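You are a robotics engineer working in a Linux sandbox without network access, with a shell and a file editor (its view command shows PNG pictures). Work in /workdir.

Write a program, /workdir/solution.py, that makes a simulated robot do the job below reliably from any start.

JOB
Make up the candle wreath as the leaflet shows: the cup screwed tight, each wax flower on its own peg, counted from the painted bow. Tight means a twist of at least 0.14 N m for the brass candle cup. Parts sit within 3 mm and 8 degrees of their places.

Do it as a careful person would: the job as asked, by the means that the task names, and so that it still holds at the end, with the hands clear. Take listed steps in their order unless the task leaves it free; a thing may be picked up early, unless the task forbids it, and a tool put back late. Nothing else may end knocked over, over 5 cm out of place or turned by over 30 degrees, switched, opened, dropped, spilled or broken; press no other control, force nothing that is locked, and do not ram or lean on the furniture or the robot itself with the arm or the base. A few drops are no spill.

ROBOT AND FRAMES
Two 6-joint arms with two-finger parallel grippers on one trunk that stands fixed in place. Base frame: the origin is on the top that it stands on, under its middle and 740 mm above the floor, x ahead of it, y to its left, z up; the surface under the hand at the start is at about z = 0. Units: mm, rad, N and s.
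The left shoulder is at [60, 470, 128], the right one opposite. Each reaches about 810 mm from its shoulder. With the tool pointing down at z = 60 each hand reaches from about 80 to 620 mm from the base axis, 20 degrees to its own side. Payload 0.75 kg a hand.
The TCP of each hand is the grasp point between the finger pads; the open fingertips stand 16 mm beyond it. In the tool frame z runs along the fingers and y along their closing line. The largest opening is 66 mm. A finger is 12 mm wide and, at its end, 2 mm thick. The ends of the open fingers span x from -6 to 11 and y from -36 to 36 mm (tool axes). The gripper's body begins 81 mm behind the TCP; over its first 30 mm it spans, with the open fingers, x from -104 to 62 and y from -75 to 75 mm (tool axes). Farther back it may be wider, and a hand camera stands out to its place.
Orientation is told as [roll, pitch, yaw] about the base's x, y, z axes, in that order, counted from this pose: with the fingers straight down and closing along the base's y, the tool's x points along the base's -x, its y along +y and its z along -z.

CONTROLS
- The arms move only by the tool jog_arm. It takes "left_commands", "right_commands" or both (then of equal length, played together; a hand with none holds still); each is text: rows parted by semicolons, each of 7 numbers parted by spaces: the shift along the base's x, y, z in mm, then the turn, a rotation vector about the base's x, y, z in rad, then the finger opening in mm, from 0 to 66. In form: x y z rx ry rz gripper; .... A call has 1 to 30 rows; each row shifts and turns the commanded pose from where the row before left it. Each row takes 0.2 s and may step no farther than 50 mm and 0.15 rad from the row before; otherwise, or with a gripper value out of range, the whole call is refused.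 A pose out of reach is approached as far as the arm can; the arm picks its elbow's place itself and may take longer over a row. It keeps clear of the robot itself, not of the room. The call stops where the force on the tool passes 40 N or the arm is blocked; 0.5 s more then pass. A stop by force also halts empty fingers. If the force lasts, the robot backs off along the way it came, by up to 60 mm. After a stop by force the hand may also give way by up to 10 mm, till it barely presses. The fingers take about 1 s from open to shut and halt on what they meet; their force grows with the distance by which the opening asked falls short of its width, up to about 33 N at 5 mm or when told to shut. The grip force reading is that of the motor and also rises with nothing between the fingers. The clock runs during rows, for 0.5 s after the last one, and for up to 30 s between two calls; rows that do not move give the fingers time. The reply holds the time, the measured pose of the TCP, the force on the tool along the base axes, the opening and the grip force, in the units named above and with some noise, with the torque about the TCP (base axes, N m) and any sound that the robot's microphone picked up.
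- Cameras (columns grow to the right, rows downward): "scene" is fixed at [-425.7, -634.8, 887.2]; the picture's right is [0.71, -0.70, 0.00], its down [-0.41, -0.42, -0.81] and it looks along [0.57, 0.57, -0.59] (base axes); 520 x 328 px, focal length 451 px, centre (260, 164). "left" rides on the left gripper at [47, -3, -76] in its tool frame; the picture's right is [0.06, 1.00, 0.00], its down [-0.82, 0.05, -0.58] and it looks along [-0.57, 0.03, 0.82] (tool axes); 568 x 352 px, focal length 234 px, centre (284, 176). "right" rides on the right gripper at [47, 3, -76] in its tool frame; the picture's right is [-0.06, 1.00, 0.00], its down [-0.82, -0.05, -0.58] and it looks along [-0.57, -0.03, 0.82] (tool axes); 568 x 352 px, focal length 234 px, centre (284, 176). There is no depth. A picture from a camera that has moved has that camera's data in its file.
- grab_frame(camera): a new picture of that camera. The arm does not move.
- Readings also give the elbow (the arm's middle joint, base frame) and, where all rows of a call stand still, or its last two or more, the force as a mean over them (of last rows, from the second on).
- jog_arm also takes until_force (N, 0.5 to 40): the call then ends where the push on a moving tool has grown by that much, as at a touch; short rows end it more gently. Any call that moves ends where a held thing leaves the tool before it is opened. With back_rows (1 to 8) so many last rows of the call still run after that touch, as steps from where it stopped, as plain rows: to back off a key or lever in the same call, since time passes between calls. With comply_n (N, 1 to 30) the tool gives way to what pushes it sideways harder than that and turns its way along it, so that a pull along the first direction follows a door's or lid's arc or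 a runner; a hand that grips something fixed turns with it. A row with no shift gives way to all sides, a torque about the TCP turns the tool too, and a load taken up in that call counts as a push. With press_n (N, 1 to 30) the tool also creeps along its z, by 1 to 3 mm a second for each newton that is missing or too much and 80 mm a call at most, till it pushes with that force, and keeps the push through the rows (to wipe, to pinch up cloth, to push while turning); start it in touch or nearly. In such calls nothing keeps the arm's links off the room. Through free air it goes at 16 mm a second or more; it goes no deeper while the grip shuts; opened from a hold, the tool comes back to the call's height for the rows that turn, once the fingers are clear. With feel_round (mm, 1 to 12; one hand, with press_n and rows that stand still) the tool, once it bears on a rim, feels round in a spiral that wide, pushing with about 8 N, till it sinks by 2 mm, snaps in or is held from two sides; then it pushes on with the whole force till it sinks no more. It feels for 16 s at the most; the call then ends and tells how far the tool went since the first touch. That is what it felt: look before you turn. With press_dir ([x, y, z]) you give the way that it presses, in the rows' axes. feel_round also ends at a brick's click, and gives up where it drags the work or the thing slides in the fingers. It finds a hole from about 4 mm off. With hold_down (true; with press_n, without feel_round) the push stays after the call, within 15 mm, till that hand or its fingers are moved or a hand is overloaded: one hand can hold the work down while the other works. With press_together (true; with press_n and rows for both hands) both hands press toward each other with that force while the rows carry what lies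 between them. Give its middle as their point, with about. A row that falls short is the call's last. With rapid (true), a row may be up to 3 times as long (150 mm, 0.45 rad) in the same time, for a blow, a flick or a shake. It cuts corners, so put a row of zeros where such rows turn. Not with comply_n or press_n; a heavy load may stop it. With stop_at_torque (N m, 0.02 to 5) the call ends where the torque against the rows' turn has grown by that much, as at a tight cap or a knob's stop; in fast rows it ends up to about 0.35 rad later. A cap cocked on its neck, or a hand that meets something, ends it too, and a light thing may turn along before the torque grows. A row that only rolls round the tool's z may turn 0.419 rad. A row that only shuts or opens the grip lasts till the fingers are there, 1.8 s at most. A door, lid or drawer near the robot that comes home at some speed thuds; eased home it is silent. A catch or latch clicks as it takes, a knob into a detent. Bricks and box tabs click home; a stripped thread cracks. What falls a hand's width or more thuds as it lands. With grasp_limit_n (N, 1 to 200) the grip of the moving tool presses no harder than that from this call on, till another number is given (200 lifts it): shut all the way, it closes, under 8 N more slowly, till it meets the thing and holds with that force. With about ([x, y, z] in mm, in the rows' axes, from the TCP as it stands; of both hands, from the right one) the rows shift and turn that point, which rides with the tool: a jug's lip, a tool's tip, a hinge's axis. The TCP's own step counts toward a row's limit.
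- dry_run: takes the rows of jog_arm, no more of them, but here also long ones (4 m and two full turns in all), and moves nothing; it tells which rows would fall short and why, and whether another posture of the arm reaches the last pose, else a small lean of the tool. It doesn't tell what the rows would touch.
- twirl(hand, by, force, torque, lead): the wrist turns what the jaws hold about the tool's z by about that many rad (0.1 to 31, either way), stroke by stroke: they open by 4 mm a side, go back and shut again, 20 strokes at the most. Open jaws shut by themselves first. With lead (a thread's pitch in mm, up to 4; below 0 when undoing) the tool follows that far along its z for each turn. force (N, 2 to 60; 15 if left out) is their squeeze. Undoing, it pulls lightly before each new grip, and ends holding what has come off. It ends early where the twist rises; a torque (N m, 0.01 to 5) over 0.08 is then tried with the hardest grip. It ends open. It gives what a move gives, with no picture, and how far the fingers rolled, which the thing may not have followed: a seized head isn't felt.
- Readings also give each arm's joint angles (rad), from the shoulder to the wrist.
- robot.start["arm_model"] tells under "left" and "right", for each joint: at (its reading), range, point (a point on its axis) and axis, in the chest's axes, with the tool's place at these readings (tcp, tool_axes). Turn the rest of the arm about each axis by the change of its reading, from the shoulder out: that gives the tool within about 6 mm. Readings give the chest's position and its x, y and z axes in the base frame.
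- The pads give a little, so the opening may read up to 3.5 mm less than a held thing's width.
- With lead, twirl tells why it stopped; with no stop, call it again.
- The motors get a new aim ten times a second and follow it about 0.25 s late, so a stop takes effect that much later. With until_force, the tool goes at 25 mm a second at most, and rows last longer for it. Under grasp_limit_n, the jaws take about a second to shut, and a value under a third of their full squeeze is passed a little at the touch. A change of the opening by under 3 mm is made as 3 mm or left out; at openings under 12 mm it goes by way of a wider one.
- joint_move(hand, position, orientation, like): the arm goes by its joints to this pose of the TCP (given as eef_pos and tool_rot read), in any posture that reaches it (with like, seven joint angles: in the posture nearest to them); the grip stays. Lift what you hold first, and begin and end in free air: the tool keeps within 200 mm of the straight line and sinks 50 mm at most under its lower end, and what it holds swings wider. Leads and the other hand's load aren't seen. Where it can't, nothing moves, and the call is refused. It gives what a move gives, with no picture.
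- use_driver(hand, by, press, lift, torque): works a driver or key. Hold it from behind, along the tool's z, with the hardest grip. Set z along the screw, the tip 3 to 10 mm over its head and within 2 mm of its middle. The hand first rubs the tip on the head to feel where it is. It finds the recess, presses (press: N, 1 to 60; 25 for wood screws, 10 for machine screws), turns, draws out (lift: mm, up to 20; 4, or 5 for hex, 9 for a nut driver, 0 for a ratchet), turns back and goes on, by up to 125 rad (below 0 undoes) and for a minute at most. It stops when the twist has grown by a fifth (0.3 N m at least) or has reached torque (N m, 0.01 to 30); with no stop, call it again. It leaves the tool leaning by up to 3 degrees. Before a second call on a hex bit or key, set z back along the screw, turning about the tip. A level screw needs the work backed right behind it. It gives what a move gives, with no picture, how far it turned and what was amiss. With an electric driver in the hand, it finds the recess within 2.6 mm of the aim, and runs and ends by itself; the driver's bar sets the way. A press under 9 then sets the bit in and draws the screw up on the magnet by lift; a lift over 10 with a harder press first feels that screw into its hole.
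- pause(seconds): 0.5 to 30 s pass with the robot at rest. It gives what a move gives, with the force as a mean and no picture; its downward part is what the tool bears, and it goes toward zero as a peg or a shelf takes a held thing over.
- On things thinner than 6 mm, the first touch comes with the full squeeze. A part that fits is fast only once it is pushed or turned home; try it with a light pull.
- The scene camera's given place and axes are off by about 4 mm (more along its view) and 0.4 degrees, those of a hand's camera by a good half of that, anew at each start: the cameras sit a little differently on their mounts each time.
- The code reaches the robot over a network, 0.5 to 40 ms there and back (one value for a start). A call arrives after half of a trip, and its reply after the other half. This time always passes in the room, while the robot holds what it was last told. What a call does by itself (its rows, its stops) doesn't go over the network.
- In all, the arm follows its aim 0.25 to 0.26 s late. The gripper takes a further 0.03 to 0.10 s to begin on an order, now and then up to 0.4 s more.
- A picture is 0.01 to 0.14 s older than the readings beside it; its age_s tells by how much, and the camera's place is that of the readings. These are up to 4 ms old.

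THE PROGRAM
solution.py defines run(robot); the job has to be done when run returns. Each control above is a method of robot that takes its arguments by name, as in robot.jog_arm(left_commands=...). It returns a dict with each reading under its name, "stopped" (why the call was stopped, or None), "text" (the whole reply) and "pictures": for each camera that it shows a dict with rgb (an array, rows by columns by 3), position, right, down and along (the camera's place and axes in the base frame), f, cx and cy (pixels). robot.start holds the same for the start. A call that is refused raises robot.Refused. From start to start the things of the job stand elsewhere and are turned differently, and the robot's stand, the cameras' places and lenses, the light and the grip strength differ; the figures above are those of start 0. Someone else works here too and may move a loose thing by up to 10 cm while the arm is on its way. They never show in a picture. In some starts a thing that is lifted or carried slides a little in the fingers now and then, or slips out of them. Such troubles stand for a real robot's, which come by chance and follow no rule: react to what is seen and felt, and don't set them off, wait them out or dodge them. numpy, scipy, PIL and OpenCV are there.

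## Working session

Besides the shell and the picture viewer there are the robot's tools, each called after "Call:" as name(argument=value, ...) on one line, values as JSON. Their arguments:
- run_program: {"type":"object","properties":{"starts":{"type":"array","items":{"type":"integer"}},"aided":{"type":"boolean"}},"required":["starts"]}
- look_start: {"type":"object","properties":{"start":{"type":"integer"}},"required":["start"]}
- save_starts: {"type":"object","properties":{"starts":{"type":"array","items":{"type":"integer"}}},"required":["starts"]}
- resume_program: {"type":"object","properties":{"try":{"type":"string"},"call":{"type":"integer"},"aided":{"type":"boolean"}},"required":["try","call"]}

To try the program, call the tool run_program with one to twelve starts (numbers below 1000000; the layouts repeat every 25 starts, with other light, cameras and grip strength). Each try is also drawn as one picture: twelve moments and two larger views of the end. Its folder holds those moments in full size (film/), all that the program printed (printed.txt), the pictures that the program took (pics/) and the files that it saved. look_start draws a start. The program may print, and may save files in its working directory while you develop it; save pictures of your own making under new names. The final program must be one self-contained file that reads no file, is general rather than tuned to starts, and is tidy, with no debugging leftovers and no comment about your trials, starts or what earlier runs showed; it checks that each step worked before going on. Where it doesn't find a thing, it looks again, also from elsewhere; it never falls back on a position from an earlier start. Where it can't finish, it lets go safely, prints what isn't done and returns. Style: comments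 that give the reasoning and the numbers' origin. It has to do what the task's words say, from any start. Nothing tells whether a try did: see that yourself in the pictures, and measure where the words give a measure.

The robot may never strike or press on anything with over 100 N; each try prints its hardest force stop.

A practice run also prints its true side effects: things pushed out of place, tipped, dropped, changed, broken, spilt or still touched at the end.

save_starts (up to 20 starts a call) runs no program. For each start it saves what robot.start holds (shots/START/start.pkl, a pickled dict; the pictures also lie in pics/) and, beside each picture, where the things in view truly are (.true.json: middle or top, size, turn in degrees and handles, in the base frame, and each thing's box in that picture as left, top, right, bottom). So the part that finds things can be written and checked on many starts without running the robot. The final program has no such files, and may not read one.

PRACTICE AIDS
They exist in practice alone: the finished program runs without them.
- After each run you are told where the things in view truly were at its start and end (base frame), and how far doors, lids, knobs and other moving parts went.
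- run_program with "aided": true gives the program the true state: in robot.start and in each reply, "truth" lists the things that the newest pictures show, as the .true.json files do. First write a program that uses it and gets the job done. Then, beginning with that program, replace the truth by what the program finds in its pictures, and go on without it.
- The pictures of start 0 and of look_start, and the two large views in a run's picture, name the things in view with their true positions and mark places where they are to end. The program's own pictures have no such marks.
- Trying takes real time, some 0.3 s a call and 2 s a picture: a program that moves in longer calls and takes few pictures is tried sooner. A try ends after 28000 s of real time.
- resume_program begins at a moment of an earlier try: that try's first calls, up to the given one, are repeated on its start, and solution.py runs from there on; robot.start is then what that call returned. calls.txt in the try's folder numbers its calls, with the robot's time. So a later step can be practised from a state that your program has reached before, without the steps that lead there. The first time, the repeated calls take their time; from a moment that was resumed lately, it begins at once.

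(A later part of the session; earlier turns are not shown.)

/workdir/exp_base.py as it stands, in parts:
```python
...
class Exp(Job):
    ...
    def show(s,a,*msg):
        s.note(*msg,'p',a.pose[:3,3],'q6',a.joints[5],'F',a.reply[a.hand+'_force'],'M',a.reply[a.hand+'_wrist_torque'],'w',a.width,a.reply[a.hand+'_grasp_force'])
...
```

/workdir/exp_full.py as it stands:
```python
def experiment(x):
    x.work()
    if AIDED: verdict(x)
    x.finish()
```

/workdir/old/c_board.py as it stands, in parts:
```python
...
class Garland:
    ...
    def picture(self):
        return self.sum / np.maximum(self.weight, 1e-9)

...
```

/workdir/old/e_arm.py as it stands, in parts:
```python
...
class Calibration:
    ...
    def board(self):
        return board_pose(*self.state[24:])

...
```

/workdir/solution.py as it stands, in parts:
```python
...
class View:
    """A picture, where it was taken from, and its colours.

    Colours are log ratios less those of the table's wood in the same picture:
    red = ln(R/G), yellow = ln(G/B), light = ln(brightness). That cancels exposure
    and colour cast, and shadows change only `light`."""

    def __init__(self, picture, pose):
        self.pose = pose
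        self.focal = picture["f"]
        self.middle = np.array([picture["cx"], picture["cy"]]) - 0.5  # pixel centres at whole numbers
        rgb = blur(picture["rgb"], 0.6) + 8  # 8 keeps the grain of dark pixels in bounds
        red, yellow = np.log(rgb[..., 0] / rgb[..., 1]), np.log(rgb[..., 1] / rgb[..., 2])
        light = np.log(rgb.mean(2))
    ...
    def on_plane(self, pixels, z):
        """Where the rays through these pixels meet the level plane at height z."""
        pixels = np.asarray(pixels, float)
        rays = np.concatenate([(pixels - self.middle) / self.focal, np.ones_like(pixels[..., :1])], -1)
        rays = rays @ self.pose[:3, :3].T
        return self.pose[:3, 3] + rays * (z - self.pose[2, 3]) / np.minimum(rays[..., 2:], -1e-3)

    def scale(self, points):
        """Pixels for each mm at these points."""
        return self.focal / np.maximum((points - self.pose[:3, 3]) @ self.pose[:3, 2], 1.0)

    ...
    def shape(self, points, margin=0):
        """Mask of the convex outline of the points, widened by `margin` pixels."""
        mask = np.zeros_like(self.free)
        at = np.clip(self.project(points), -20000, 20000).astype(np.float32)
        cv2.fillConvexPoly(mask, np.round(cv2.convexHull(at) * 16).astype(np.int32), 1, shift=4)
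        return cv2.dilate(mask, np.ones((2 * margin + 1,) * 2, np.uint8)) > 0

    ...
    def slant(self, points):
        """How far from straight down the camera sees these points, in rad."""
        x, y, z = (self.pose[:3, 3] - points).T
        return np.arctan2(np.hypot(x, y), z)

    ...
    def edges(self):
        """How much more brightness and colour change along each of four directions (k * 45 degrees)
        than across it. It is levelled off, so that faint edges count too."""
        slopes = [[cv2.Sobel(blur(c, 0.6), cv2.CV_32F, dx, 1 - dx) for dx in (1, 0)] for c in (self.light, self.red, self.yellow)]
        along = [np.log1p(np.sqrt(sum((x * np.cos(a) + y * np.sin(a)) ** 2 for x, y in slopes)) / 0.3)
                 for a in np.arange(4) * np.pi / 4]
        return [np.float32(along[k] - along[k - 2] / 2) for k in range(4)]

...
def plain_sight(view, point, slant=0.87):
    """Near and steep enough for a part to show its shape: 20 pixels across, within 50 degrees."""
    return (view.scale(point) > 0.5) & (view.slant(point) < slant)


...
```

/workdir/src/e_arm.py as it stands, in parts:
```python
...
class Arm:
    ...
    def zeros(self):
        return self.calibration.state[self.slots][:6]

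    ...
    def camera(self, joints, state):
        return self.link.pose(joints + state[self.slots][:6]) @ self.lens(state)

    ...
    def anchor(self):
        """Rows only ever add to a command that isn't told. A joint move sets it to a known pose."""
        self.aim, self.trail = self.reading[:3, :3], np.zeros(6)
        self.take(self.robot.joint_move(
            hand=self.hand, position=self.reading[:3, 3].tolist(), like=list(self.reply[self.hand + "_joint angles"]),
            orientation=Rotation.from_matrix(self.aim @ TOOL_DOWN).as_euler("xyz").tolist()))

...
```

```bash
cd /workdir; cp -r src old/src_038; cp exp.py exp_drop.py; cp exp_full.py exp.py
cat > src/a_geom.py <<'EOF'
"""Makes up the candle wreath in the leaflet's order: the brass cup is screwed onto the board's stud,
the nine wax flowers go on their pegs, then the drip ring goes on the cup and the candle into it.

The arms' readings are some mm and degrees off, while the chamfers of pegs and bores catch a part from
about 2.5 mm. So each arm is first calibrated against the board's pegs, and each part and each seat is
then measured with the hand's camera from the posture in which the hand will meet it. Every step is
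checked by height, grip width, torque or picture. One that fails raises Setback; the job then looks
at what has become of things and tries anew.

Units are mm, rad, N and N m. A pose is a 4 x 4 matrix, in the base frame unless said otherwise.
"""

import itertools
from contextlib import suppress
from functools import cached_property

import cv2
import numpy as np
from scipy.spatial.transform import Rotation

HANDS = ("left", "right")
UP = np.array([0.0, 0.0, 1.0])
TOOL_DOWN = np.diag([-1.0, 1.0, -1.0])  # the tool's axes at roll = pitch = yaw = 0


# ------------------------------------------------------------------ geometry

def turn(vector):
    return Rotation.from_rotvec(vector).as_matrix()


def turn_vector(matrix):
    return Rotation.from_matrix(matrix).as_rotvec()


def about(axis, angle):
    """Rotation about the x (0), y (1) or z (2) axis."""
    c, s = np.cos(angle), np.sin(angle)
    i, j = (axis + 1) % 3, (axis + 2) % 3
    m = np.eye(3)
    m[i, i], m[j, j], m[i, j], m[j, i] = c, c, -s, s
    return m


def frame(rotation, position):
    m = np.eye(4)
    m[:3, :3], m[:3, 3] = rotation, position
    return m


def shifted(pose, shift):
    return frame(pose[:3, :3], pose[:3, 3] + shift)


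def inverse(pose):
    return frame(pose[:3, :3].T, -pose[:3, :3].T @ pose[:3, 3])


def carry(pose, points):
    """Points given in a pose's frame, in the outer frame."""
    return np.asarray(points, float) @ pose[:3, :3].T + pose[:3, 3]


def gap(pose, goal):
    """Shift and rotation vector, in the outer frame's axes, from pose to goal."""
    return np.r_[goal[:3, 3] - pose[:3, 3], turn_vector(goal[:3, :3] @ pose[:3, :3].T)]


def nudged(pose, step):
    """The pose after a step of the kind that `gap` gives."""
    return frame(turn(step[3:]) @ pose[:3, :3], pose[:3, 3] + step[:3])


def level_pose(x, y, yaw, z=0.0):
    return frame(about(2, yaw), [x, y, z])


def place_of(pose):
    """(x, y, yaw) of a level pose."""
    return np.r_[pose[:2, 3], np.arctan2(pose[1, 0], pose[0, 0])]


def tool_pose(position, yaw, lean=0.0):
    """Fingers down, closing line level. The camera looks toward the heading `yaw`;
    a positive lean tips the fingers that way too, so the wrist stays behind."""
    return frame(about(2, yaw) @ about(1, -lean) @ TOOL_DOWN, position)


def yaw_and_lean(pose):
    yaw = np.arctan2(-pose[0, 1], pose[1, 1])
    along = about(2, -yaw) @ pose[:3, 2]
    return yaw, np.arctan2(along[0], -along[2])


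def wrap(angle):
    return (angle + np.pi) % (2 * np.pi) - np.pi


def circle(radius, z=0.0, count=24):
    a = np.linspace(0, 2 * np.pi, count, endpoint=False)
    return np.c_[radius * np.cos(a), radius * np.sin(a), np.full(count, z)]


def flat(vector):
    """A vector's length as seen from above."""
    return float(np.hypot(vector[0], vector[1]))


def corner_angle(a, b, opposite):
    """The angle between sides a and b of a triangle."""
    return np.arccos(np.clip((a**2 + b**2 - opposite**2) / (2 * a * b), -1, 1))


class Linkage:
    """One arm in closed form: waist, shoulder, elbow and a roll-pitch-roll wrist."""

    def __init__(self, start, hand):
        model = start["arm_model"][hand]
        points = np.array(model["point"]) + start["chest position"]
        tcp = np.array(model["tcp"]) + start["chest position"]
        self.shoulder = points[1]
        self.upper = np.linalg.norm(points[3] - points[1])
        self.fore = np.linalg.norm(points[5] - points[3])
        self.hand = np.linalg.norm(tcp - points[5])
        # Entry 2 of the model is a joint that this arm lacks. The pitch joints' zeros
        # differ from those used here; the roll joints' ranges are symmetric.
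        used = [0, 1, 3, 4, 5, 6]
        here = self.joints(frame(np.array(model["tool_axes"]).T, tcp))
        zero = (here - np.array(model["at"])[used]) * [0, 1, 1, 0, 1, 0]
        self.limits = np.array(model["range"])[used, 1] + zero  # the upper ones

    def stretch(self, pose):
        """Distance from the shoulder to the wrist."""
        return np.linalg.norm(pose[:3, 3] - self.hand * pose[:3, 2] - self.shoulder)

    def joints(self, pose):
        x, y, z = pose[:3, 3] - self.hand * pose[:3, 2] - self.shoulder
        waist, out = np.arctan2(y, x), np.hypot(x, y)
        far = min(np.hypot(out, z), self.upper + self.fore - 1e-3)
        shoulder = np.arctan2(out, z) - corner_angle(far, self.upper, self.fore)
        elbow = np.pi / 2 - corner_angle(self.upper, self.fore, far)
        forearm = about(2, waist) @ about(1, shoulder + elbow)
        m = forearm.T @ np.c_[pose[:3, 2], pose[:3, 1], -pose[:3, 0]]
        return np.array([waist, shoulder, elbow, np.arctan2(m[1, 0], -m[2, 0]),
                         np.arccos(np.clip(m[0, 0], -1, 1)), np.arctan2(m[0, 1], m[0, 2])])

    def pose(self, q):
        forearm = about(2, q[0]) @ about(1, q[1] + q[2])
        wrist = self.shoulder + about(2, q[0]) @ about(1, q[1]) @ UP * self.upper + forearm[:, 0] * self.fore
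        m = forearm @ about(0, q[3]) @ about(1, q[4]) @ about(0, q[5])
        return frame(np.c_[-m[:, 2], m[:, 1], m[:, 0]], wrist + m[:, 0] * self.hand)
EOF
cat > src/b_things.py <<'EOF'


# ------------------------------------------------------------------ the kit
# Its sizes and colours are measured from close pictures of the things themselves.

class Kind:
    """A kind of part, as a body of revolution. `profile` lists (radius, height) from the foot up,
    `grip` is the TCP's height over the foot, and `colour` is (red, yellow) as View counts them.
    Turned parts have `rims`: the circles (radius, height) that show as edges from above."""

    def __init__(self, name, profile, grip, colour, rims=()):
        self.name, self.rims, self.grip, self.colour = name, rims, grip, np.array(colour)
        self.radius, self.height = np.max(profile, axis=0)
        self.outline = np.concatenate([circle(radius, z) for radius, z in profile])
        self.face = self.height * (1.0 if rims else 0.6)  # the height of what shows from above
        # 10 mm a side leave room for aiming; on the wreath the neighbours allow about half of that.
        self.opening, self.release = min(66.0, 2 * self.radius + 20), min(66.0, 2 * self.radius + 11)


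# The fingertips stand 16 mm beyond the TCP, so a grip of 20 holds a low part with 4 mm to spare under them.
ROSE = Kind("rose", [(16.3, 0), (19.4, 25), (17.6, 30), (7, 39.5)], 20.0, (0.76, -0.42))
PEONY = Kind("peony", [(16.1, 0), (19.2, 14), (18, 20), (5.5, 31.5)], 20.0, (0.02, -0.79))
SUCCULENT = Kind("succulent", [(15.4, 0), (17.5, 12), (17, 15), (4.5, 29.5)], 20.0, (-0.56, 0.13))
DAISY = Kind("daisy", [(16.7, 0), (19.5, 13), (18.9, 16), (6, 20.5)], 20.0, (0.26, 0.24))
BLOSSOM = Kind("blossom", [(13.7, 0), (17.6, 10), (17.4, 20), (6, 23.5)], 20.0, (-0.59, -0.61))
CUP = Kind("cup", [(10, 0), (23, 10), (23, 26)], 24.0, (0.10, 0.42), [(22.7, 25), (19.5, 23), (19.3, 13)])
RING = Kind("drip ring", [(29, 0), (29, 12)], 19.5, (-0.18, -0.32), [(28.8, 11), (19.6, 10.5), (19.4, 0)])
CANDLE = Kind("candle", [(19, 0), (19, 68)], 50.0, (-0.14, -0.17), [(19, 66), (17.3, 68.5)])
STUD = Kind("stud", [(3, 0), (3, 9)], 0.0, (0, 0), [(2.8, 8)])
RING_BORE, WICK = 19.5, 10.0
FLOWERS = (ROSE, PEONY, SUCCULENT, DAISY, BLOSSOM)
KINDS = FLOWERS + (CUP, RING, CANDLE)

# The board's frame has its origin on its top at the stud, and x toward the painted bow.
BOARD_TOP, BOARD_RADIUS, PEG_HEIGHT = 20.0, 104.0, 9.0
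PEG_ANGLES = np.radians(38.0 + 35.5 * np.arange(9))
PEGS = np.c_[77.1 * np.cos(PEG_ANGLES), 77.1 * np.sin(PEG_ANGLES), np.zeros(9)]
PEG_MIDDLE = UP * 4.3  # from a chamfered peg's foot to the middle of its outline
BOW = np.array([(r * np.cos(a), r * np.sin(a), 0) for r in (76, 82, 88) for a in (-0.16, -0.08, 0, 0.08, 0.16)])

# The leaflet's frame has its origin in the middle of its front edge, and x toward its back.
LEAFLET_HALF, LEAFLET_DEPTH, LEAFLET_TOP, LEAFLET_SLANT = 210.0, 193.0, 265.0, np.radians(30.0)


class Seat:
    """Where a part's foot belongs in the board's frame. It meets its peg or bore `entry` mm higher.
    It counts as down within `slack`: a good half of the lowest step on which it could hang."""

    def __init__(self, name, kind, place, entry, slack):
        self.name, self.kind, self.place, self.entry, self.slack = name, kind, np.array(place, float), entry, slack


# The flowers as the leaflet shows them, counter-clockwise from the bow as seen from above.
PEG_SEATS = [Seat(f"{kind.name} on peg {k + 1}", kind, PEGS[k], PEG_HEIGHT, 5.0) for k, kind in enumerate(
    (ROSE, SUCCULENT, PEONY, DAISY, SUCCULENT, ROSE, BLOSSOM, SUCCULENT, PEONY))]
CUP_SEAT = Seat("cup on the stud", CUP, (0, 0, 4.0), 5.0, 3.2)  # on the thread's start, four turns from home
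RING_SEAT = Seat("drip ring on the cup", RING, (0, 0, 26.5), 0.0, 7.0)
CANDLE_SEAT = Seat("candle in the cup", CANDLE, (0, 0, 15.0), 23.5, 7.5)  # the cup's rim is 11.5 mm up
SEATS = [CUP_SEAT, *PEG_SEATS, RING_SEAT, CANDLE_SEAT]


class Part:
    """A loose part. Its credit grows with each picture that shows it, and falls with each that should."""

    def __init__(self, kind, foot, credit=1.0):
        self.kind, self.foot, self.credit = kind, np.array(foot, float), credit


class Room:
    """What is known to stand on the table, and how near the arm comes to it."""

    # The robot's own pedestals as upright cylinders (x, y, radius, top), and the top of its camera pole.
    PEDESTALS = [(0, 0, 45, 60), (60, 470, 110, 45), (60, 470, 75, 200), (60, -470, 110, 45), (60, -470, 75, 200)]
    POLE = np.array([-175.0, 0.0, 575.0])
    CLUTTER = 225.0  # over the display stands on the right of the table, which are 215 mm high

    def __init__(self):
        self.board = self.leaflet = None  # their poses
        self.loose, self.fitted = [], []  # parts, and seats that have theirs
        self.refuted = []  # parts that a close look didn't bear out
        self.handled = False  # until a part has been lifted, none can have fallen on the board
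        self.left, self.right = 575.0, -300.0  # the work area's y, short of the wall and the stands
        self.swing = 0.0  # the hand's preferred yaw; it changes so that an approach that failed isn't just repeated

    def foot(self, seat):
        return carry(self.board, seat.place)

    def wanted(self, kind):
        return sum(seat.kind is kind and seat not in self.fitted for seat in SEATS)

    def missing(self, kind):
        return self.wanted(kind) > sum(part.kind is kind for part in self.loose)

    def forget(self, part):
        self.loose = [other for other in self.loose if other is not part]

    def widen(self, foot, margin):
        """Where a part lies there is room for a hand; beyond, a wall or tall things may stand."""
        self.left, self.right = max(self.left, foot[1] + margin), min(self.right, foot[1] - margin)

    def on_table(self, foot):
        """Where a part can lie: not behind the table's edge, among the stands or on the robot."""
        return (foot[0] > -15 and min(-430, self.right) < foot[1] < max(750, self.left)
                and all(flat(foot[:2] - post[:2]) > post[2] for post in np.array(self.PEDESTALS)))

    @property
    def cruise(self):
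        """The height at which fingertips and load pass 14 mm over the candle, wherever that stands."""
        return CANDLE.height + WICK + 14 + (self.foot(CANDLE_SEAT)[2] if CANDLE_SEAT in self.fitted else 0)

    def posts(self, without=None):
        """Everything round, but for one part or seat, as upright cylinders."""
        parts = [part for part in self.loose if part is not without]
        posts = list(self.PEDESTALS)
        if self.board is not None:
            parts += [Part(seat.kind, self.foot(seat)) for seat in self.fitted if seat is not without]
            posts.append((*self.board[:2, 3], BOARD_RADIUS, BOARD_TOP - 8))  # fingertips are meant to come close
            posts += [(*self.foot(seat)[:2], 4, BOARD_TOP + PEG_HEIGHT) for seat in PEG_SEATS if seat is not without]
        posts += [(*part.foot[:2], part.kind.radius, part.foot[2] + part.kind.height) for part in parts]
        return np.array(posts)

    def clearance(self, points, posts):
        """The least distance from these points to anything."""
        x, y, z = points.T
        aside = np.hypot(x[:, None] - posts[:, 0], y[:, None] - posts[:, 1]) - posts[:, 2]
        along = np.clip(points @ self.POLE / (self.POLE @ self.POLE), 0, 1)
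        distances = [np.maximum(aside, z[:, None] - posts[:, 3]),
                     np.linalg.norm(points - np.outer(along, self.POLE), axis=1) - 35,
                     self.left - y, np.maximum(y - self.right, z - self.CLUTTER)]
        if self.leaflet is not None:
            x, y, z = carry(inverse(self.leaflet), points).T
            face = z * np.sin(LEAFLET_SLANT) - x * np.cos(LEAFLET_SLANT)
            outside = np.max([face, x - LEAFLET_DEPTH, np.abs(y) - LEAFLET_HALF, z - LEAFLET_TOP], axis=0)
            distances.append(outside - 5)  # its place is known to about that
        return min(distance.min(initial=np.inf) for distance in distances)
EOF
cat > src/c_view.py <<'EOF'


# ------------------------------------------------------------------ pictures

def camera_pose(picture):
    axes = Rotation.from_matrix(np.c_[picture["right"], picture["down"], picture["along"]]).as_matrix()
    return frame(axes, picture["position"])


def blur(image, sigma):
    return cv2.GaussianBlur(np.asarray(image, np.float32), (0, 0), sigma)


def between(image, low, high):
    return (image > low) & (image < high)


class View:
    """A picture, where it was taken from, and its colours.

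    Colours are log ratios less those of the table's wood in the same picture:
    red = ln(R/G), yellow = ln(G/B), light = ln(brightness). That cancels exposure
    and colour cast, and shadows change only `light`. Grey lies at about (-0.2, -0.4)."""

    def __init__(self, picture, pose):
        self.pose = pose
        self.focal = picture["f"]
        self.middle = np.array([picture["cx"], picture["cy"]]) - 0.5  # pixel centres at whole numbers
        rgb = blur(picture["rgb"], 0.6) + 8  # 8 keeps the grain of dark pixels in bounds
        red, yellow = np.log(rgb[..., 0] / rgb[..., 1]), np.log(rgb[..., 1] / rgb[..., 2])
        light = np.log(rgb.mean(2))
        wood = between(red, 0.05, 0.45) & between(yellow, 0.25, 0.65) & (light > 4.3)  # under any cast
        if wood.sum() < 500:
            wood[:] = True
        self.red, self.yellow, self.light = (c - np.median(c[wood]) for c in (red, yellow, light))
        self.free = np.ones(light.shape, np.uint8)  # 0 where the hand or its load is in the way
        # A hand's view also has the joints' readings, the tool's pose, and `free` with the load left in.
        self.joints = self.tool = self.past_fingers = None

    def project(self, points):
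        local = (np.asarray(points, float) - self.pose[:3, 3]) @ self.pose[:3, :3]
        return self.middle + self.focal * local[..., :2] / np.maximum(local[..., 2:], 1.0)

    def on_plane(self, pixels, z):
        """Where the rays through these pixels meet the level plane at height z."""
        pixels = np.asarray(pixels, float)
        rays = np.concatenate([(pixels - self.middle) / self.focal, np.ones_like(pixels[..., :1])], -1)
        rays = rays @ self.pose[:3, :3].T
        return self.pose[:3, 3] + rays * (z - self.pose[2, 3]) / np.minimum(rays[..., 2:], -1e-3)

    def scale(self, points):
        """Pixels for each mm at these points."""
        return self.focal / np.maximum((points - self.pose[:3, 3]) @ self.pose[:3, 2], 1.0)

    def slant(self, points):
        """How far from straight down the camera sees these points, in rad."""
        x, y, z = (self.pose[:3, 3] - points).T
        return np.arctan2(np.hypot(x, y), z)

    def plain(self, points, slant=0.87):
        """Near and steep enough for a part to show its shape: 20 pixels across, within 50 degrees."""
        return (self.scale(points) > 0.5) & (self.slant(points) < slant)

    def sample(self, image, points):
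        """The image at a list or a table of points in space; 0 outside the picture."""
        at = np.clip(self.project(points), -9, 9999).astype(np.float32).reshape(-1, np.shape(points)[-2], 2)
        values = cv2.remap(np.asarray(image, np.float32), at[..., 0], at[..., 1], cv2.INTER_LINEAR)
        return values.reshape(np.shape(points)[:-1])

    def share(self, points):
        """The share of these points that is in free view."""
        return self.sample(self.free, points).mean()

    def shape(self, points, margin=0):
        """Mask of the convex outline of the points, widened by `margin` pixels."""
        mask = np.zeros_like(self.free)
        at = np.clip(self.project(points), -20000, 20000).astype(np.float32)
        cv2.fillConvexPoly(mask, np.round(cv2.convexHull(at) * 16).astype(np.int32), 1, shift=4)
        return cv2.dilate(mask, np.ones((2 * margin + 1,) * 2, np.uint8)) > 0

    def hide(self, points, margin):
        self.free[self.shape(points, margin)] = 0

    def wood(self):
        return np.hypot(self.red, self.yellow) < 0.17

    def green(self):
        return -self.red + 0.4 * self.yellow > 0.25

    def white(self):
        return between(self.red, -0.36, 0.05) & between(self.yellow, -0.55, -0.14) & (self.light > -0.4)

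    def grey(self, lightest):
        return between(self.red, -0.4, 0.1) & between(self.yellow, -0.7, -0.1) & (self.light < lightest)

    def bow(self):
        return self.grey(-0.25)  # its sheen can make the dark paint nearly as light as wood

    def coloured(self, kind):
        """The pixels that have this kind's colour."""
        if kind in (RING, CANDLE):  # both are pale: about half of the way from wood to their colour, or more
            paler = 0.6 * self.red + 0.8 * self.yellow < 0.45 * kind.colour @ [0.6, 0.8]
            return paler & (self.light > -0.45) & (np.hypot(self.red + 0.15, self.yellow + 0.25) < 0.25)
        if kind is CUP:  # brass mirrors the lamp
            return (self.nearest == KINDS.index(kind)) | (self.light > 0.1) & ~self.wood()
        return self.nearest == KINDS.index(kind)

    @cached_property
    def nearest(self):
        """For each pixel the nearest colour among the flowers', the cup's, wood and grey."""
        colours = [kind.colour for kind in FLOWERS + (CUP,)] + [(0, 0), (-0.2, -0.4)]
        return np.argmin([(self.red - red) ** 2 + (self.yellow - yellow) ** 2 for red, yellow in colours], axis=0)

    @cached_property
    def edges(self):
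        """How much more brightness and colour change along each of four directions (k * 45 degrees)
        than across it. It is levelled off, so that faint edges count too."""
        slopes = [[cv2.Sobel(blur(channel, 0.6), cv2.CV_32F, dx, 1 - dx) for dx in (1, 0)]
                  for channel in (self.light, self.red, self.yellow)]
        along = [np.log1p(np.sqrt(sum((x * np.cos(a) + y * np.sin(a)) ** 2 for x, y in slopes)) / 0.3)
                 for a in np.arange(4) * np.pi / 4]
        return [np.float32(along[k] - along[k - 2] / 2) for k in range(4)]
EOF
cat > src/d_find.py <<'EOF'


# ------------------------------------------------------------------ finding things
# A fit by colour agrees by 1 at best and by about 0 where the thing isn't, so its limits lie near 0.5.
# A fit of rims has a strength of 1.2 or more on the cup and the ring, and about half that on the candle.

def best_fit(model, guess, span, step):
    """Searches (x, y, yaw) within `span` of `guess` for the place where a model fits best. The model
    lists (view, points, evidence); evidence is an image that is positive where such a point may lie.
    The search starts at `step` (mm, rad) and halves it three times. Returns place and score."""
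    step, span = np.array([step[0], step[0], step[1]]), np.array(span, float)
    best = (np.array(guess, float), -np.inf)
    for _ in range(4):
        x, y, yaws = (c + s * np.arange(-round(h / s), round(h / s) + 1) for c, h, s in zip(best[0], span, step))
        shifts = np.array([(a, b, 0) for a in x for b in y])
        for yaw in yaws:
            for some in np.array_split(shifts, len(shifts) // 2000 + 1):
                score = sum(view.sample(evidence, some[:, None] + points @ about(2, yaw).T).mean(1)
                            for view, points, evidence in model)
                if score.max() > best[1]:
                    best = (np.r_[some[score.argmax(), :2], yaw], float(score.max()))
        span, step = step * (span > 0), step / 2
    return best


def leaflet_point(across, up):
    """A point of the leaflet's face, `up` mm along its slant."""
    return up * np.sin(LEAFLET_SLANT), across, up * np.cos(LEAFLET_SLANT)


def leaflet_shape(view, room):
    """The leaflet's pixels. It pictures all the parts, so nothing is looked for there."""
    if room.leaflet is None:
        return np.zeros(view.free.shape, bool)
    corners = [corner for y in (-LEAFLET_HALF, LEAFLET_HALF) for corner in (
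        (0, y, 0), leaflet_point(y, LEAFLET_TOP / np.cos(LEAFLET_SLANT)), (LEAFLET_DEPTH, y, 0))]
    return view.shape(carry(room.leaflet, corners), 2)


def find_leaflet(views, guess, span):
    """Its white lower margin and ends, with bare table before and beside them. A view that
    misses its ends can't place it lengthwise, so all views are fitted together."""
    margin = np.array([leaflet_point(y, up) for y in np.linspace(-205, 205, 24) for up in (4, 12)])
    ends = np.array([leaflet_point(y, up) for y in (-205, -195, 195, 205) for up in np.linspace(4, 60, 4)])
    before = np.array([(x, y, 0) for y in np.linspace(-230, 230, 24) for x in (-4, -14)])
    beside = np.array([(x, y, 0) for y in (-226, -216, 216, 226) for x in (-4, 2, 8)])
    model = []
    for view in views:
        free = view.free * ~view.grey(-0.5)  # the robot is dark grey
        paper, table = (np.float32((2.0 * mask - 1) * free) for mask in (view.white(), view.wood()))
        model += [(view, margin, paper), (view, ends, paper), (view, before, table), (view, beside, table)]
    return level_pose(*best_fit(model, guess, span, (8.0, 0.05))[0])


def find_board(view, room, guess, span):
    """The painted garland on plain wood, with the dark bow, the bare pegs and the parts fitted so far.
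    Returns (x, y, yaw), how well it agrees, and how much of it is in view."""
    free = np.float32(view.free * ~leaflet_shape(view, room))
    wood, green, white = view.wood(), view.green(), view.white()
    garland = np.concatenate([circle(r, 0, 48) @ about(2, r) for r in (71, 77.5, 84)])  # staggered
    bare = np.concatenate([circle(r, 0, 20) for r in (50, 102)])
    marks = [(BOW, 0.4, view.bow())]  # (points, weight, evidence); the whole garland weighs 1
    for seat in PEG_SEATS + [CUP_SEAT]:
        if seat in room.fitted:
            garland = garland[np.linalg.norm(garland - seat.place, axis=1) > 24]
            face = circle(seat.kind.radius - 3, seat.kind.face, 12) + seat.place
            marks.append((face, 0.15, view.coloured(seat.kind)))
        elif seat is not CUP_SEAT:
            marks.append((circle(2.5, 0, 6) + PEG_MIDDLE + seat.place, 0.05, white))
    if len(garland):
        marks.append((garland, len(garland) / 144, 1.4 * green - 0.4 * wood))
    model = [(view, points + UP * BOARD_TOP, np.float32(weight * image * free)) for points, weight, image in marks]
    model.append((view, bare + UP * BOARD_TOP, -free * green))
    place, score = best_fit(model, guess, span, (8.0, 0.1))
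    if span[2] >= np.pi:  # the pegs fit nearly as well one pitch on, so the yaw is searched again in small steps
        place, score = best_fit(model, place, (4, 4, np.pi), (2.0, 0.025))
    seen = [view.sample(free, carry(level_pose(*place, BOARD_TOP), points)).mean() for points, _, _ in marks]
    weights = [weight for _, weight, _ in marks]
    return place, score / max(np.dot(weights, seen), 0.2), np.average(seen, weights=weights)


def find_pegs(view, feet, gate):
    """Which of the pegs at these feet show as white blobs within `gate` mm. Returns numbers and pixels."""
    count, labels, stats, middles = cv2.connectedComponentsWithStats(np.uint8(view.white()), connectivity=4)
    cut = np.r_[0, labels[view.free == 0], labels[[0, -1]].ravel(), labels[:, [0, -1]].ravel()]
    whole = np.setdiff1d(np.arange(count), cut)
    numbers, pixels = [], []
    for k, (at, scale) in enumerate(zip(view.project(feet + PEG_MIDDLE), view.scale(feet + PEG_MIDDLE))):
        size = stats[whole, cv2.CC_STAT_AREA] / scale**2  # a peg shows 50 to 110 mm^2
        miss = np.where(between(size, 35, 170), np.linalg.norm(middles[whole] - at, axis=1) / scale, np.inf)
        if miss.min(initial=np.inf) < gate:
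            numbers.append(k)
            pixels.append(middles[whole[miss.argmin()]])
    return np.array(numbers, int), np.array(pixels).reshape(-1, 2)


def match_part(view, kind, foot, span=6.0):
    """Slides a part's outline over the mask of its colour. Returns its foot there,
    how well it agrees, and how much of it is in view."""
    inside = view.shape(kind.outline + foot)
    around = view.shape(kind.outline * [1.35, 1.35, 1] + foot, 1) & ~inside
    if kind in (RING, CANDLE):  # only their tops are reliably pale
        inside = view.shape(circle(kind.radius, kind.height) + foot)
    if kind is RING:
        hole = view.shape(circle(RING_BORE, kind.height) + foot)
        inside, around = inside & ~hole, around | hole & view.shape(circle(RING_BORE) + foot)
    if inside.sum() < 12 or around.sum() < 12:
        return foot, 0.0, 0.0
    evidence, model = (2 * np.float32(view.coloured(kind)) - 1) * view.free, []
    for mask, image in ((inside, evidence), (around, -evidence)):
        pixels = np.argwhere(mask)[::mask.sum() // 700 + 1, ::-1]  # 700 of them are plenty
        model.append((view, view.on_plane(pixels, foot[2] + kind.face) - foot * [1, 1, 0], image))
    place, _ = best_fit(model, (*foot[:2], 0), (span, span, 0), (span / 2, 1))
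    agreed = [view.sample(image, points + place).mean() for _, points, image in model]
    seen = [view.share(points + place) for _, points, _ in model]
    framed = np.all(np.abs(view.project(kind.outline + foot) - view.middle) < view.middle + 2, axis=1).mean()
    return np.r_[place[:2], foot[2]], np.mean(agreed / np.maximum(seen, 0.1)), min(seen[0], seen[1] + 0.1) * framed


def rim_points(view, kind, foot):
    """The points of a part's rims that the camera can see, from the part's foot."""
    eye, points = view.pose[:3, 3] - foot, []
    bore = min(radius for radius, _ in kind.rims)
    for radius, z in kind.rims:
        rim = circle(radius, z, 72)
        mouth = rim + (eye - rim) * (kind.height - 3 - z) / (eye[2] - z)  # where its rays leave a bore
        points.append(rim[(z > kind.height - 4) | (np.hypot(mouth[:, 0], mouth[:, 1]) < bore)])
    points = np.concatenate(points)
    return points[view.sample(cv2.erode(view.free, np.ones((5, 5)), borderValue=0), points + foot) > 0.99]


def fit_rims(view, kind, foot, span):
    """Slides a part's rims over the picture's edges. Returns its foot there and their mean strength."""
    for reach in (span, 0.5):
        points = rim_points(view, kind, foot)
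        if len(points) < 40:  # a good half of one rim
            return foot, 0.0
        x, y = (view.project(foot + points + np.cross(UP, points) / 100) - view.project(foot + points)).T
        normals = np.round(np.arctan2(x, -y) / (np.pi / 4)) % 4
        model = [(view, points[normals == k] + UP * foot[2], view.edges[k] * view.free * np.mean(normals == k))
                 for k in range(4) if np.any(normals == k)]
        place, strength = best_fit(model, (*foot[:2], 0), (reach, reach, 0), (0.5, 1))
        foot = np.r_[place[:2], foot[2]]
    return foot, strength


def shows_rims(view, kind, foot):
    """Floor, wall and marble are pale too, and the candle's top may shine like the cup.
    A turned part stands on wood or garland, and has its rims."""
    ground = circle(kind.radius + 14) + foot
    wood = view.sample((view.wood() | view.green()) * view.free, ground).mean()
    return wood > 0.5 * view.share(ground) and fit_rims(view, kind, foot, 6.0)[1] > (0.65 if kind is CANDLE else 1.1)


def find_parts(view, kind, z):
    """The feet of the parts of this kind that clearly stand at height z in this view."""
    _, _, stats, middles = cv2.connectedComponentsWithStats(np.uint8(view.coloured(kind)) * view.free)
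    least, feet = 0.8 if kind in (RING, CANDLE) else 0.6, []  # many things are pale
    for area, middle in zip(stats[1:, cv2.CC_STAT_AREA], view.on_plane(middles[1:], z + kind.face)):
        if view.plain(middle) and 0.2 < area / (np.pi * (kind.radius * view.scale(middle)) ** 2) < 4:
            foot = match_part(view, kind, np.r_[middle[:2], z], 16.0)[0]
            foot, agreement, share = match_part(view, kind, foot)
            if share > 0.6 and agreement > least and (not kind.rims or shows_rims(view, kind, foot)):
                feet.append(foot)
    return feet


def measure_part(view, kind, foot):
    """The foot of a part that is known to a few mm, from a close view, and how well it agrees."""
    if kind.rims:
        return fit_rims(view, kind, foot, 7.0)
    return match_part(view, kind, match_part(view, kind, foot, 8.0)[0], 2.0)[:2]


def measure_in_depth(above, beside, kind, foot):
    """The same, with its height, for a part that was measured from above and is now between the fingers.
    The size of its rims tells that; for a flower it is where the two sights cross."""
    first, second = (ray / ray[2] for ray in (foot + UP * kind.face - view.pose[:3, 3] for view in (above, beside)))
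    if not kind.rims:
        seeming, agreement = measure_part(beside, kind, foot)
        apart = second - first
        return foot + first * np.clip((foot - seeming) @ apart / (apart @ apart), -6, 6), agreement
    for depths, span in ((np.arange(-8, 9, 2), 5.0), (np.arange(-1.5, 1.6, 0.5), 1.0)):
        fits = [fit_rims(beside, kind, foot + second * depth, span) for depth in depths]
        foot, strength = max(fits, key=lambda fit: fit[1])
    return foot, strength


def find_seat(view, board, seat):
    """The seat's place, measured on what takes the part: peg, stud, cup or ring. None if that doesn't show."""
    place = carry(board, seat.place)
    if seat in PEG_SEATS:
        _, pixels = find_pegs(view, place[None], 12)  # a quarter of the way to the next peg
        return view.on_plane(pixels[0], place[2] + PEG_MIDDLE[2]) - PEG_MIDDLE if len(pixels) else None
    kind, height = {CUP_SEAT: (STUD, 0), RING_SEAT: (CUP, 0), CANDLE_SEAT: (RING, RING_SEAT.place[2])}[seat]
    foot, strength = fit_rims(view, kind, board[:3, 3] + UP * height, 9.0)
    return np.r_[foot[:2], place[2]] if strength > 0.5 else None


class Calibration:
    """Kalman filter for what makes the readings untrue, together with the board's place, against which
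    they are measured. The state holds, for each arm, six joint zeros and six errors of the camera's
    mount, and then the board's x, y and yaw."""

    # Spreads before the first look: the zeros add up to the stated 2 to 6 degrees at the hand,
    # and a hand camera's mount is off by a good half of 4 mm and 0.4 degrees.
    ARM = np.r_[np.radians([1.2, 0.6, 0.6, 2.5, 1.7, 2.5]), [2.0, 2.0, 2.7], np.radians([0.25] * 3)]
    BOARD = np.array([40.0, 40.0, 0.3])
    JITTER = np.array([0.25] * 3 + [0.002] * 3)  # what the model leaves unexplained in one picture's pose
    NOISE = 0.3  # of a blob's middle, in pixels

    def __init__(self):
        self.begin(np.zeros(3))

    def begin(self, place):
        self.state = np.r_[np.zeros(24), place]
        self.spread = np.diag(np.r_[self.ARM, self.ARM, self.BOARD] ** 2)

    @property
    def place(self):
        return self.state[24:]

    def linearised(self, arm, view, numbers, state):
        """Where these pegs would show under a state, how that changes with the state, and its noise."""
        def predict(x):  # the state, followed by the picture's jitter
            view.pose = nudged(arm.camera(view.joints, x), x[27:])
            return view.project(carry(level_pose(*x[24:27], BOARD_TOP), PEGS[numbers] + PEG_MIDDLE)).ravel()

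        x = np.r_[state, np.zeros(6)]
        here = predict(x)
        slope = np.array([(predict(x + step) - here) / 1e-4 for step in np.eye(33) * 1e-4]).T
        view.pose = arm.camera(view.joints, self.state)
        noise = (slope[:, 27:] * self.JITTER**2) @ slope[:, 27:].T + self.NOISE**2 * np.eye(len(here))
        return here, slope[:, :27], noise

    def information(self, arm, view, numbers):
        """What a picture of these pegs would add to the inverse of the spread."""
        _, slope, noise = self.linearised(arm, view, numbers, self.state)
        return slope.T @ np.linalg.solve(noise, slope)

    def learn(self, arm, view, numbers, pixels):
        """Takes in the pegs of one picture, less the odd ones. False if fewer than five agree with what is known."""
        while len(numbers) >= 5:
            state = self.state
            for _ in range(4):
                here, slope, noise = self.linearised(arm, view, numbers, state)
                news = pixels.ravel() - here + slope @ (state - self.state)
                weight = np.linalg.inv(slope @ self.spread @ slope.T + noise)
                gain = self.spread @ slope.T @ weight
                state = self.state + gain @ news
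            odd = (np.abs(weight @ news) / np.sqrt(np.diag(weight))).reshape(-1, 2).max(1)  # in spreads
            if odd.max() < 3.5 and news @ weight @ news < 80:  # chance gives about 2 for each peg
                self.state, self.spread = state, self.spread - gain @ slope @ self.spread
                view.pose = arm.camera(view.joints, self.state)
                return True
            numbers, pixels = (np.delete(a, odd.argmax(), axis=0) for a in (numbers, pixels))
        return False
EOF
grep -hE " (above|beside|held|inspect|regrip) " runs/035*/log.txt | awk '/inspect (drip|candle)/{print $5,$NF}' | sort | awk '{a[$1]=a[$1]" "$2}END{for(k in a)print k,a[k]}'; grep -hE " regrip " runs/035*/log.txt | awk '{print $NF}' | sort -n | sed -n '1p;$p'
```

```text
drip  1.51 1.54 1.56 1.56 1.56 1.63 1.64 1.65 1.66 1.66 1.67 1.67 1.68 1.72
candle  0.94 0.97 1.00 1.03 1.07 1.08 1.09 1.09 1.11 1.13 1.16 1.20
1.15
1.41
```

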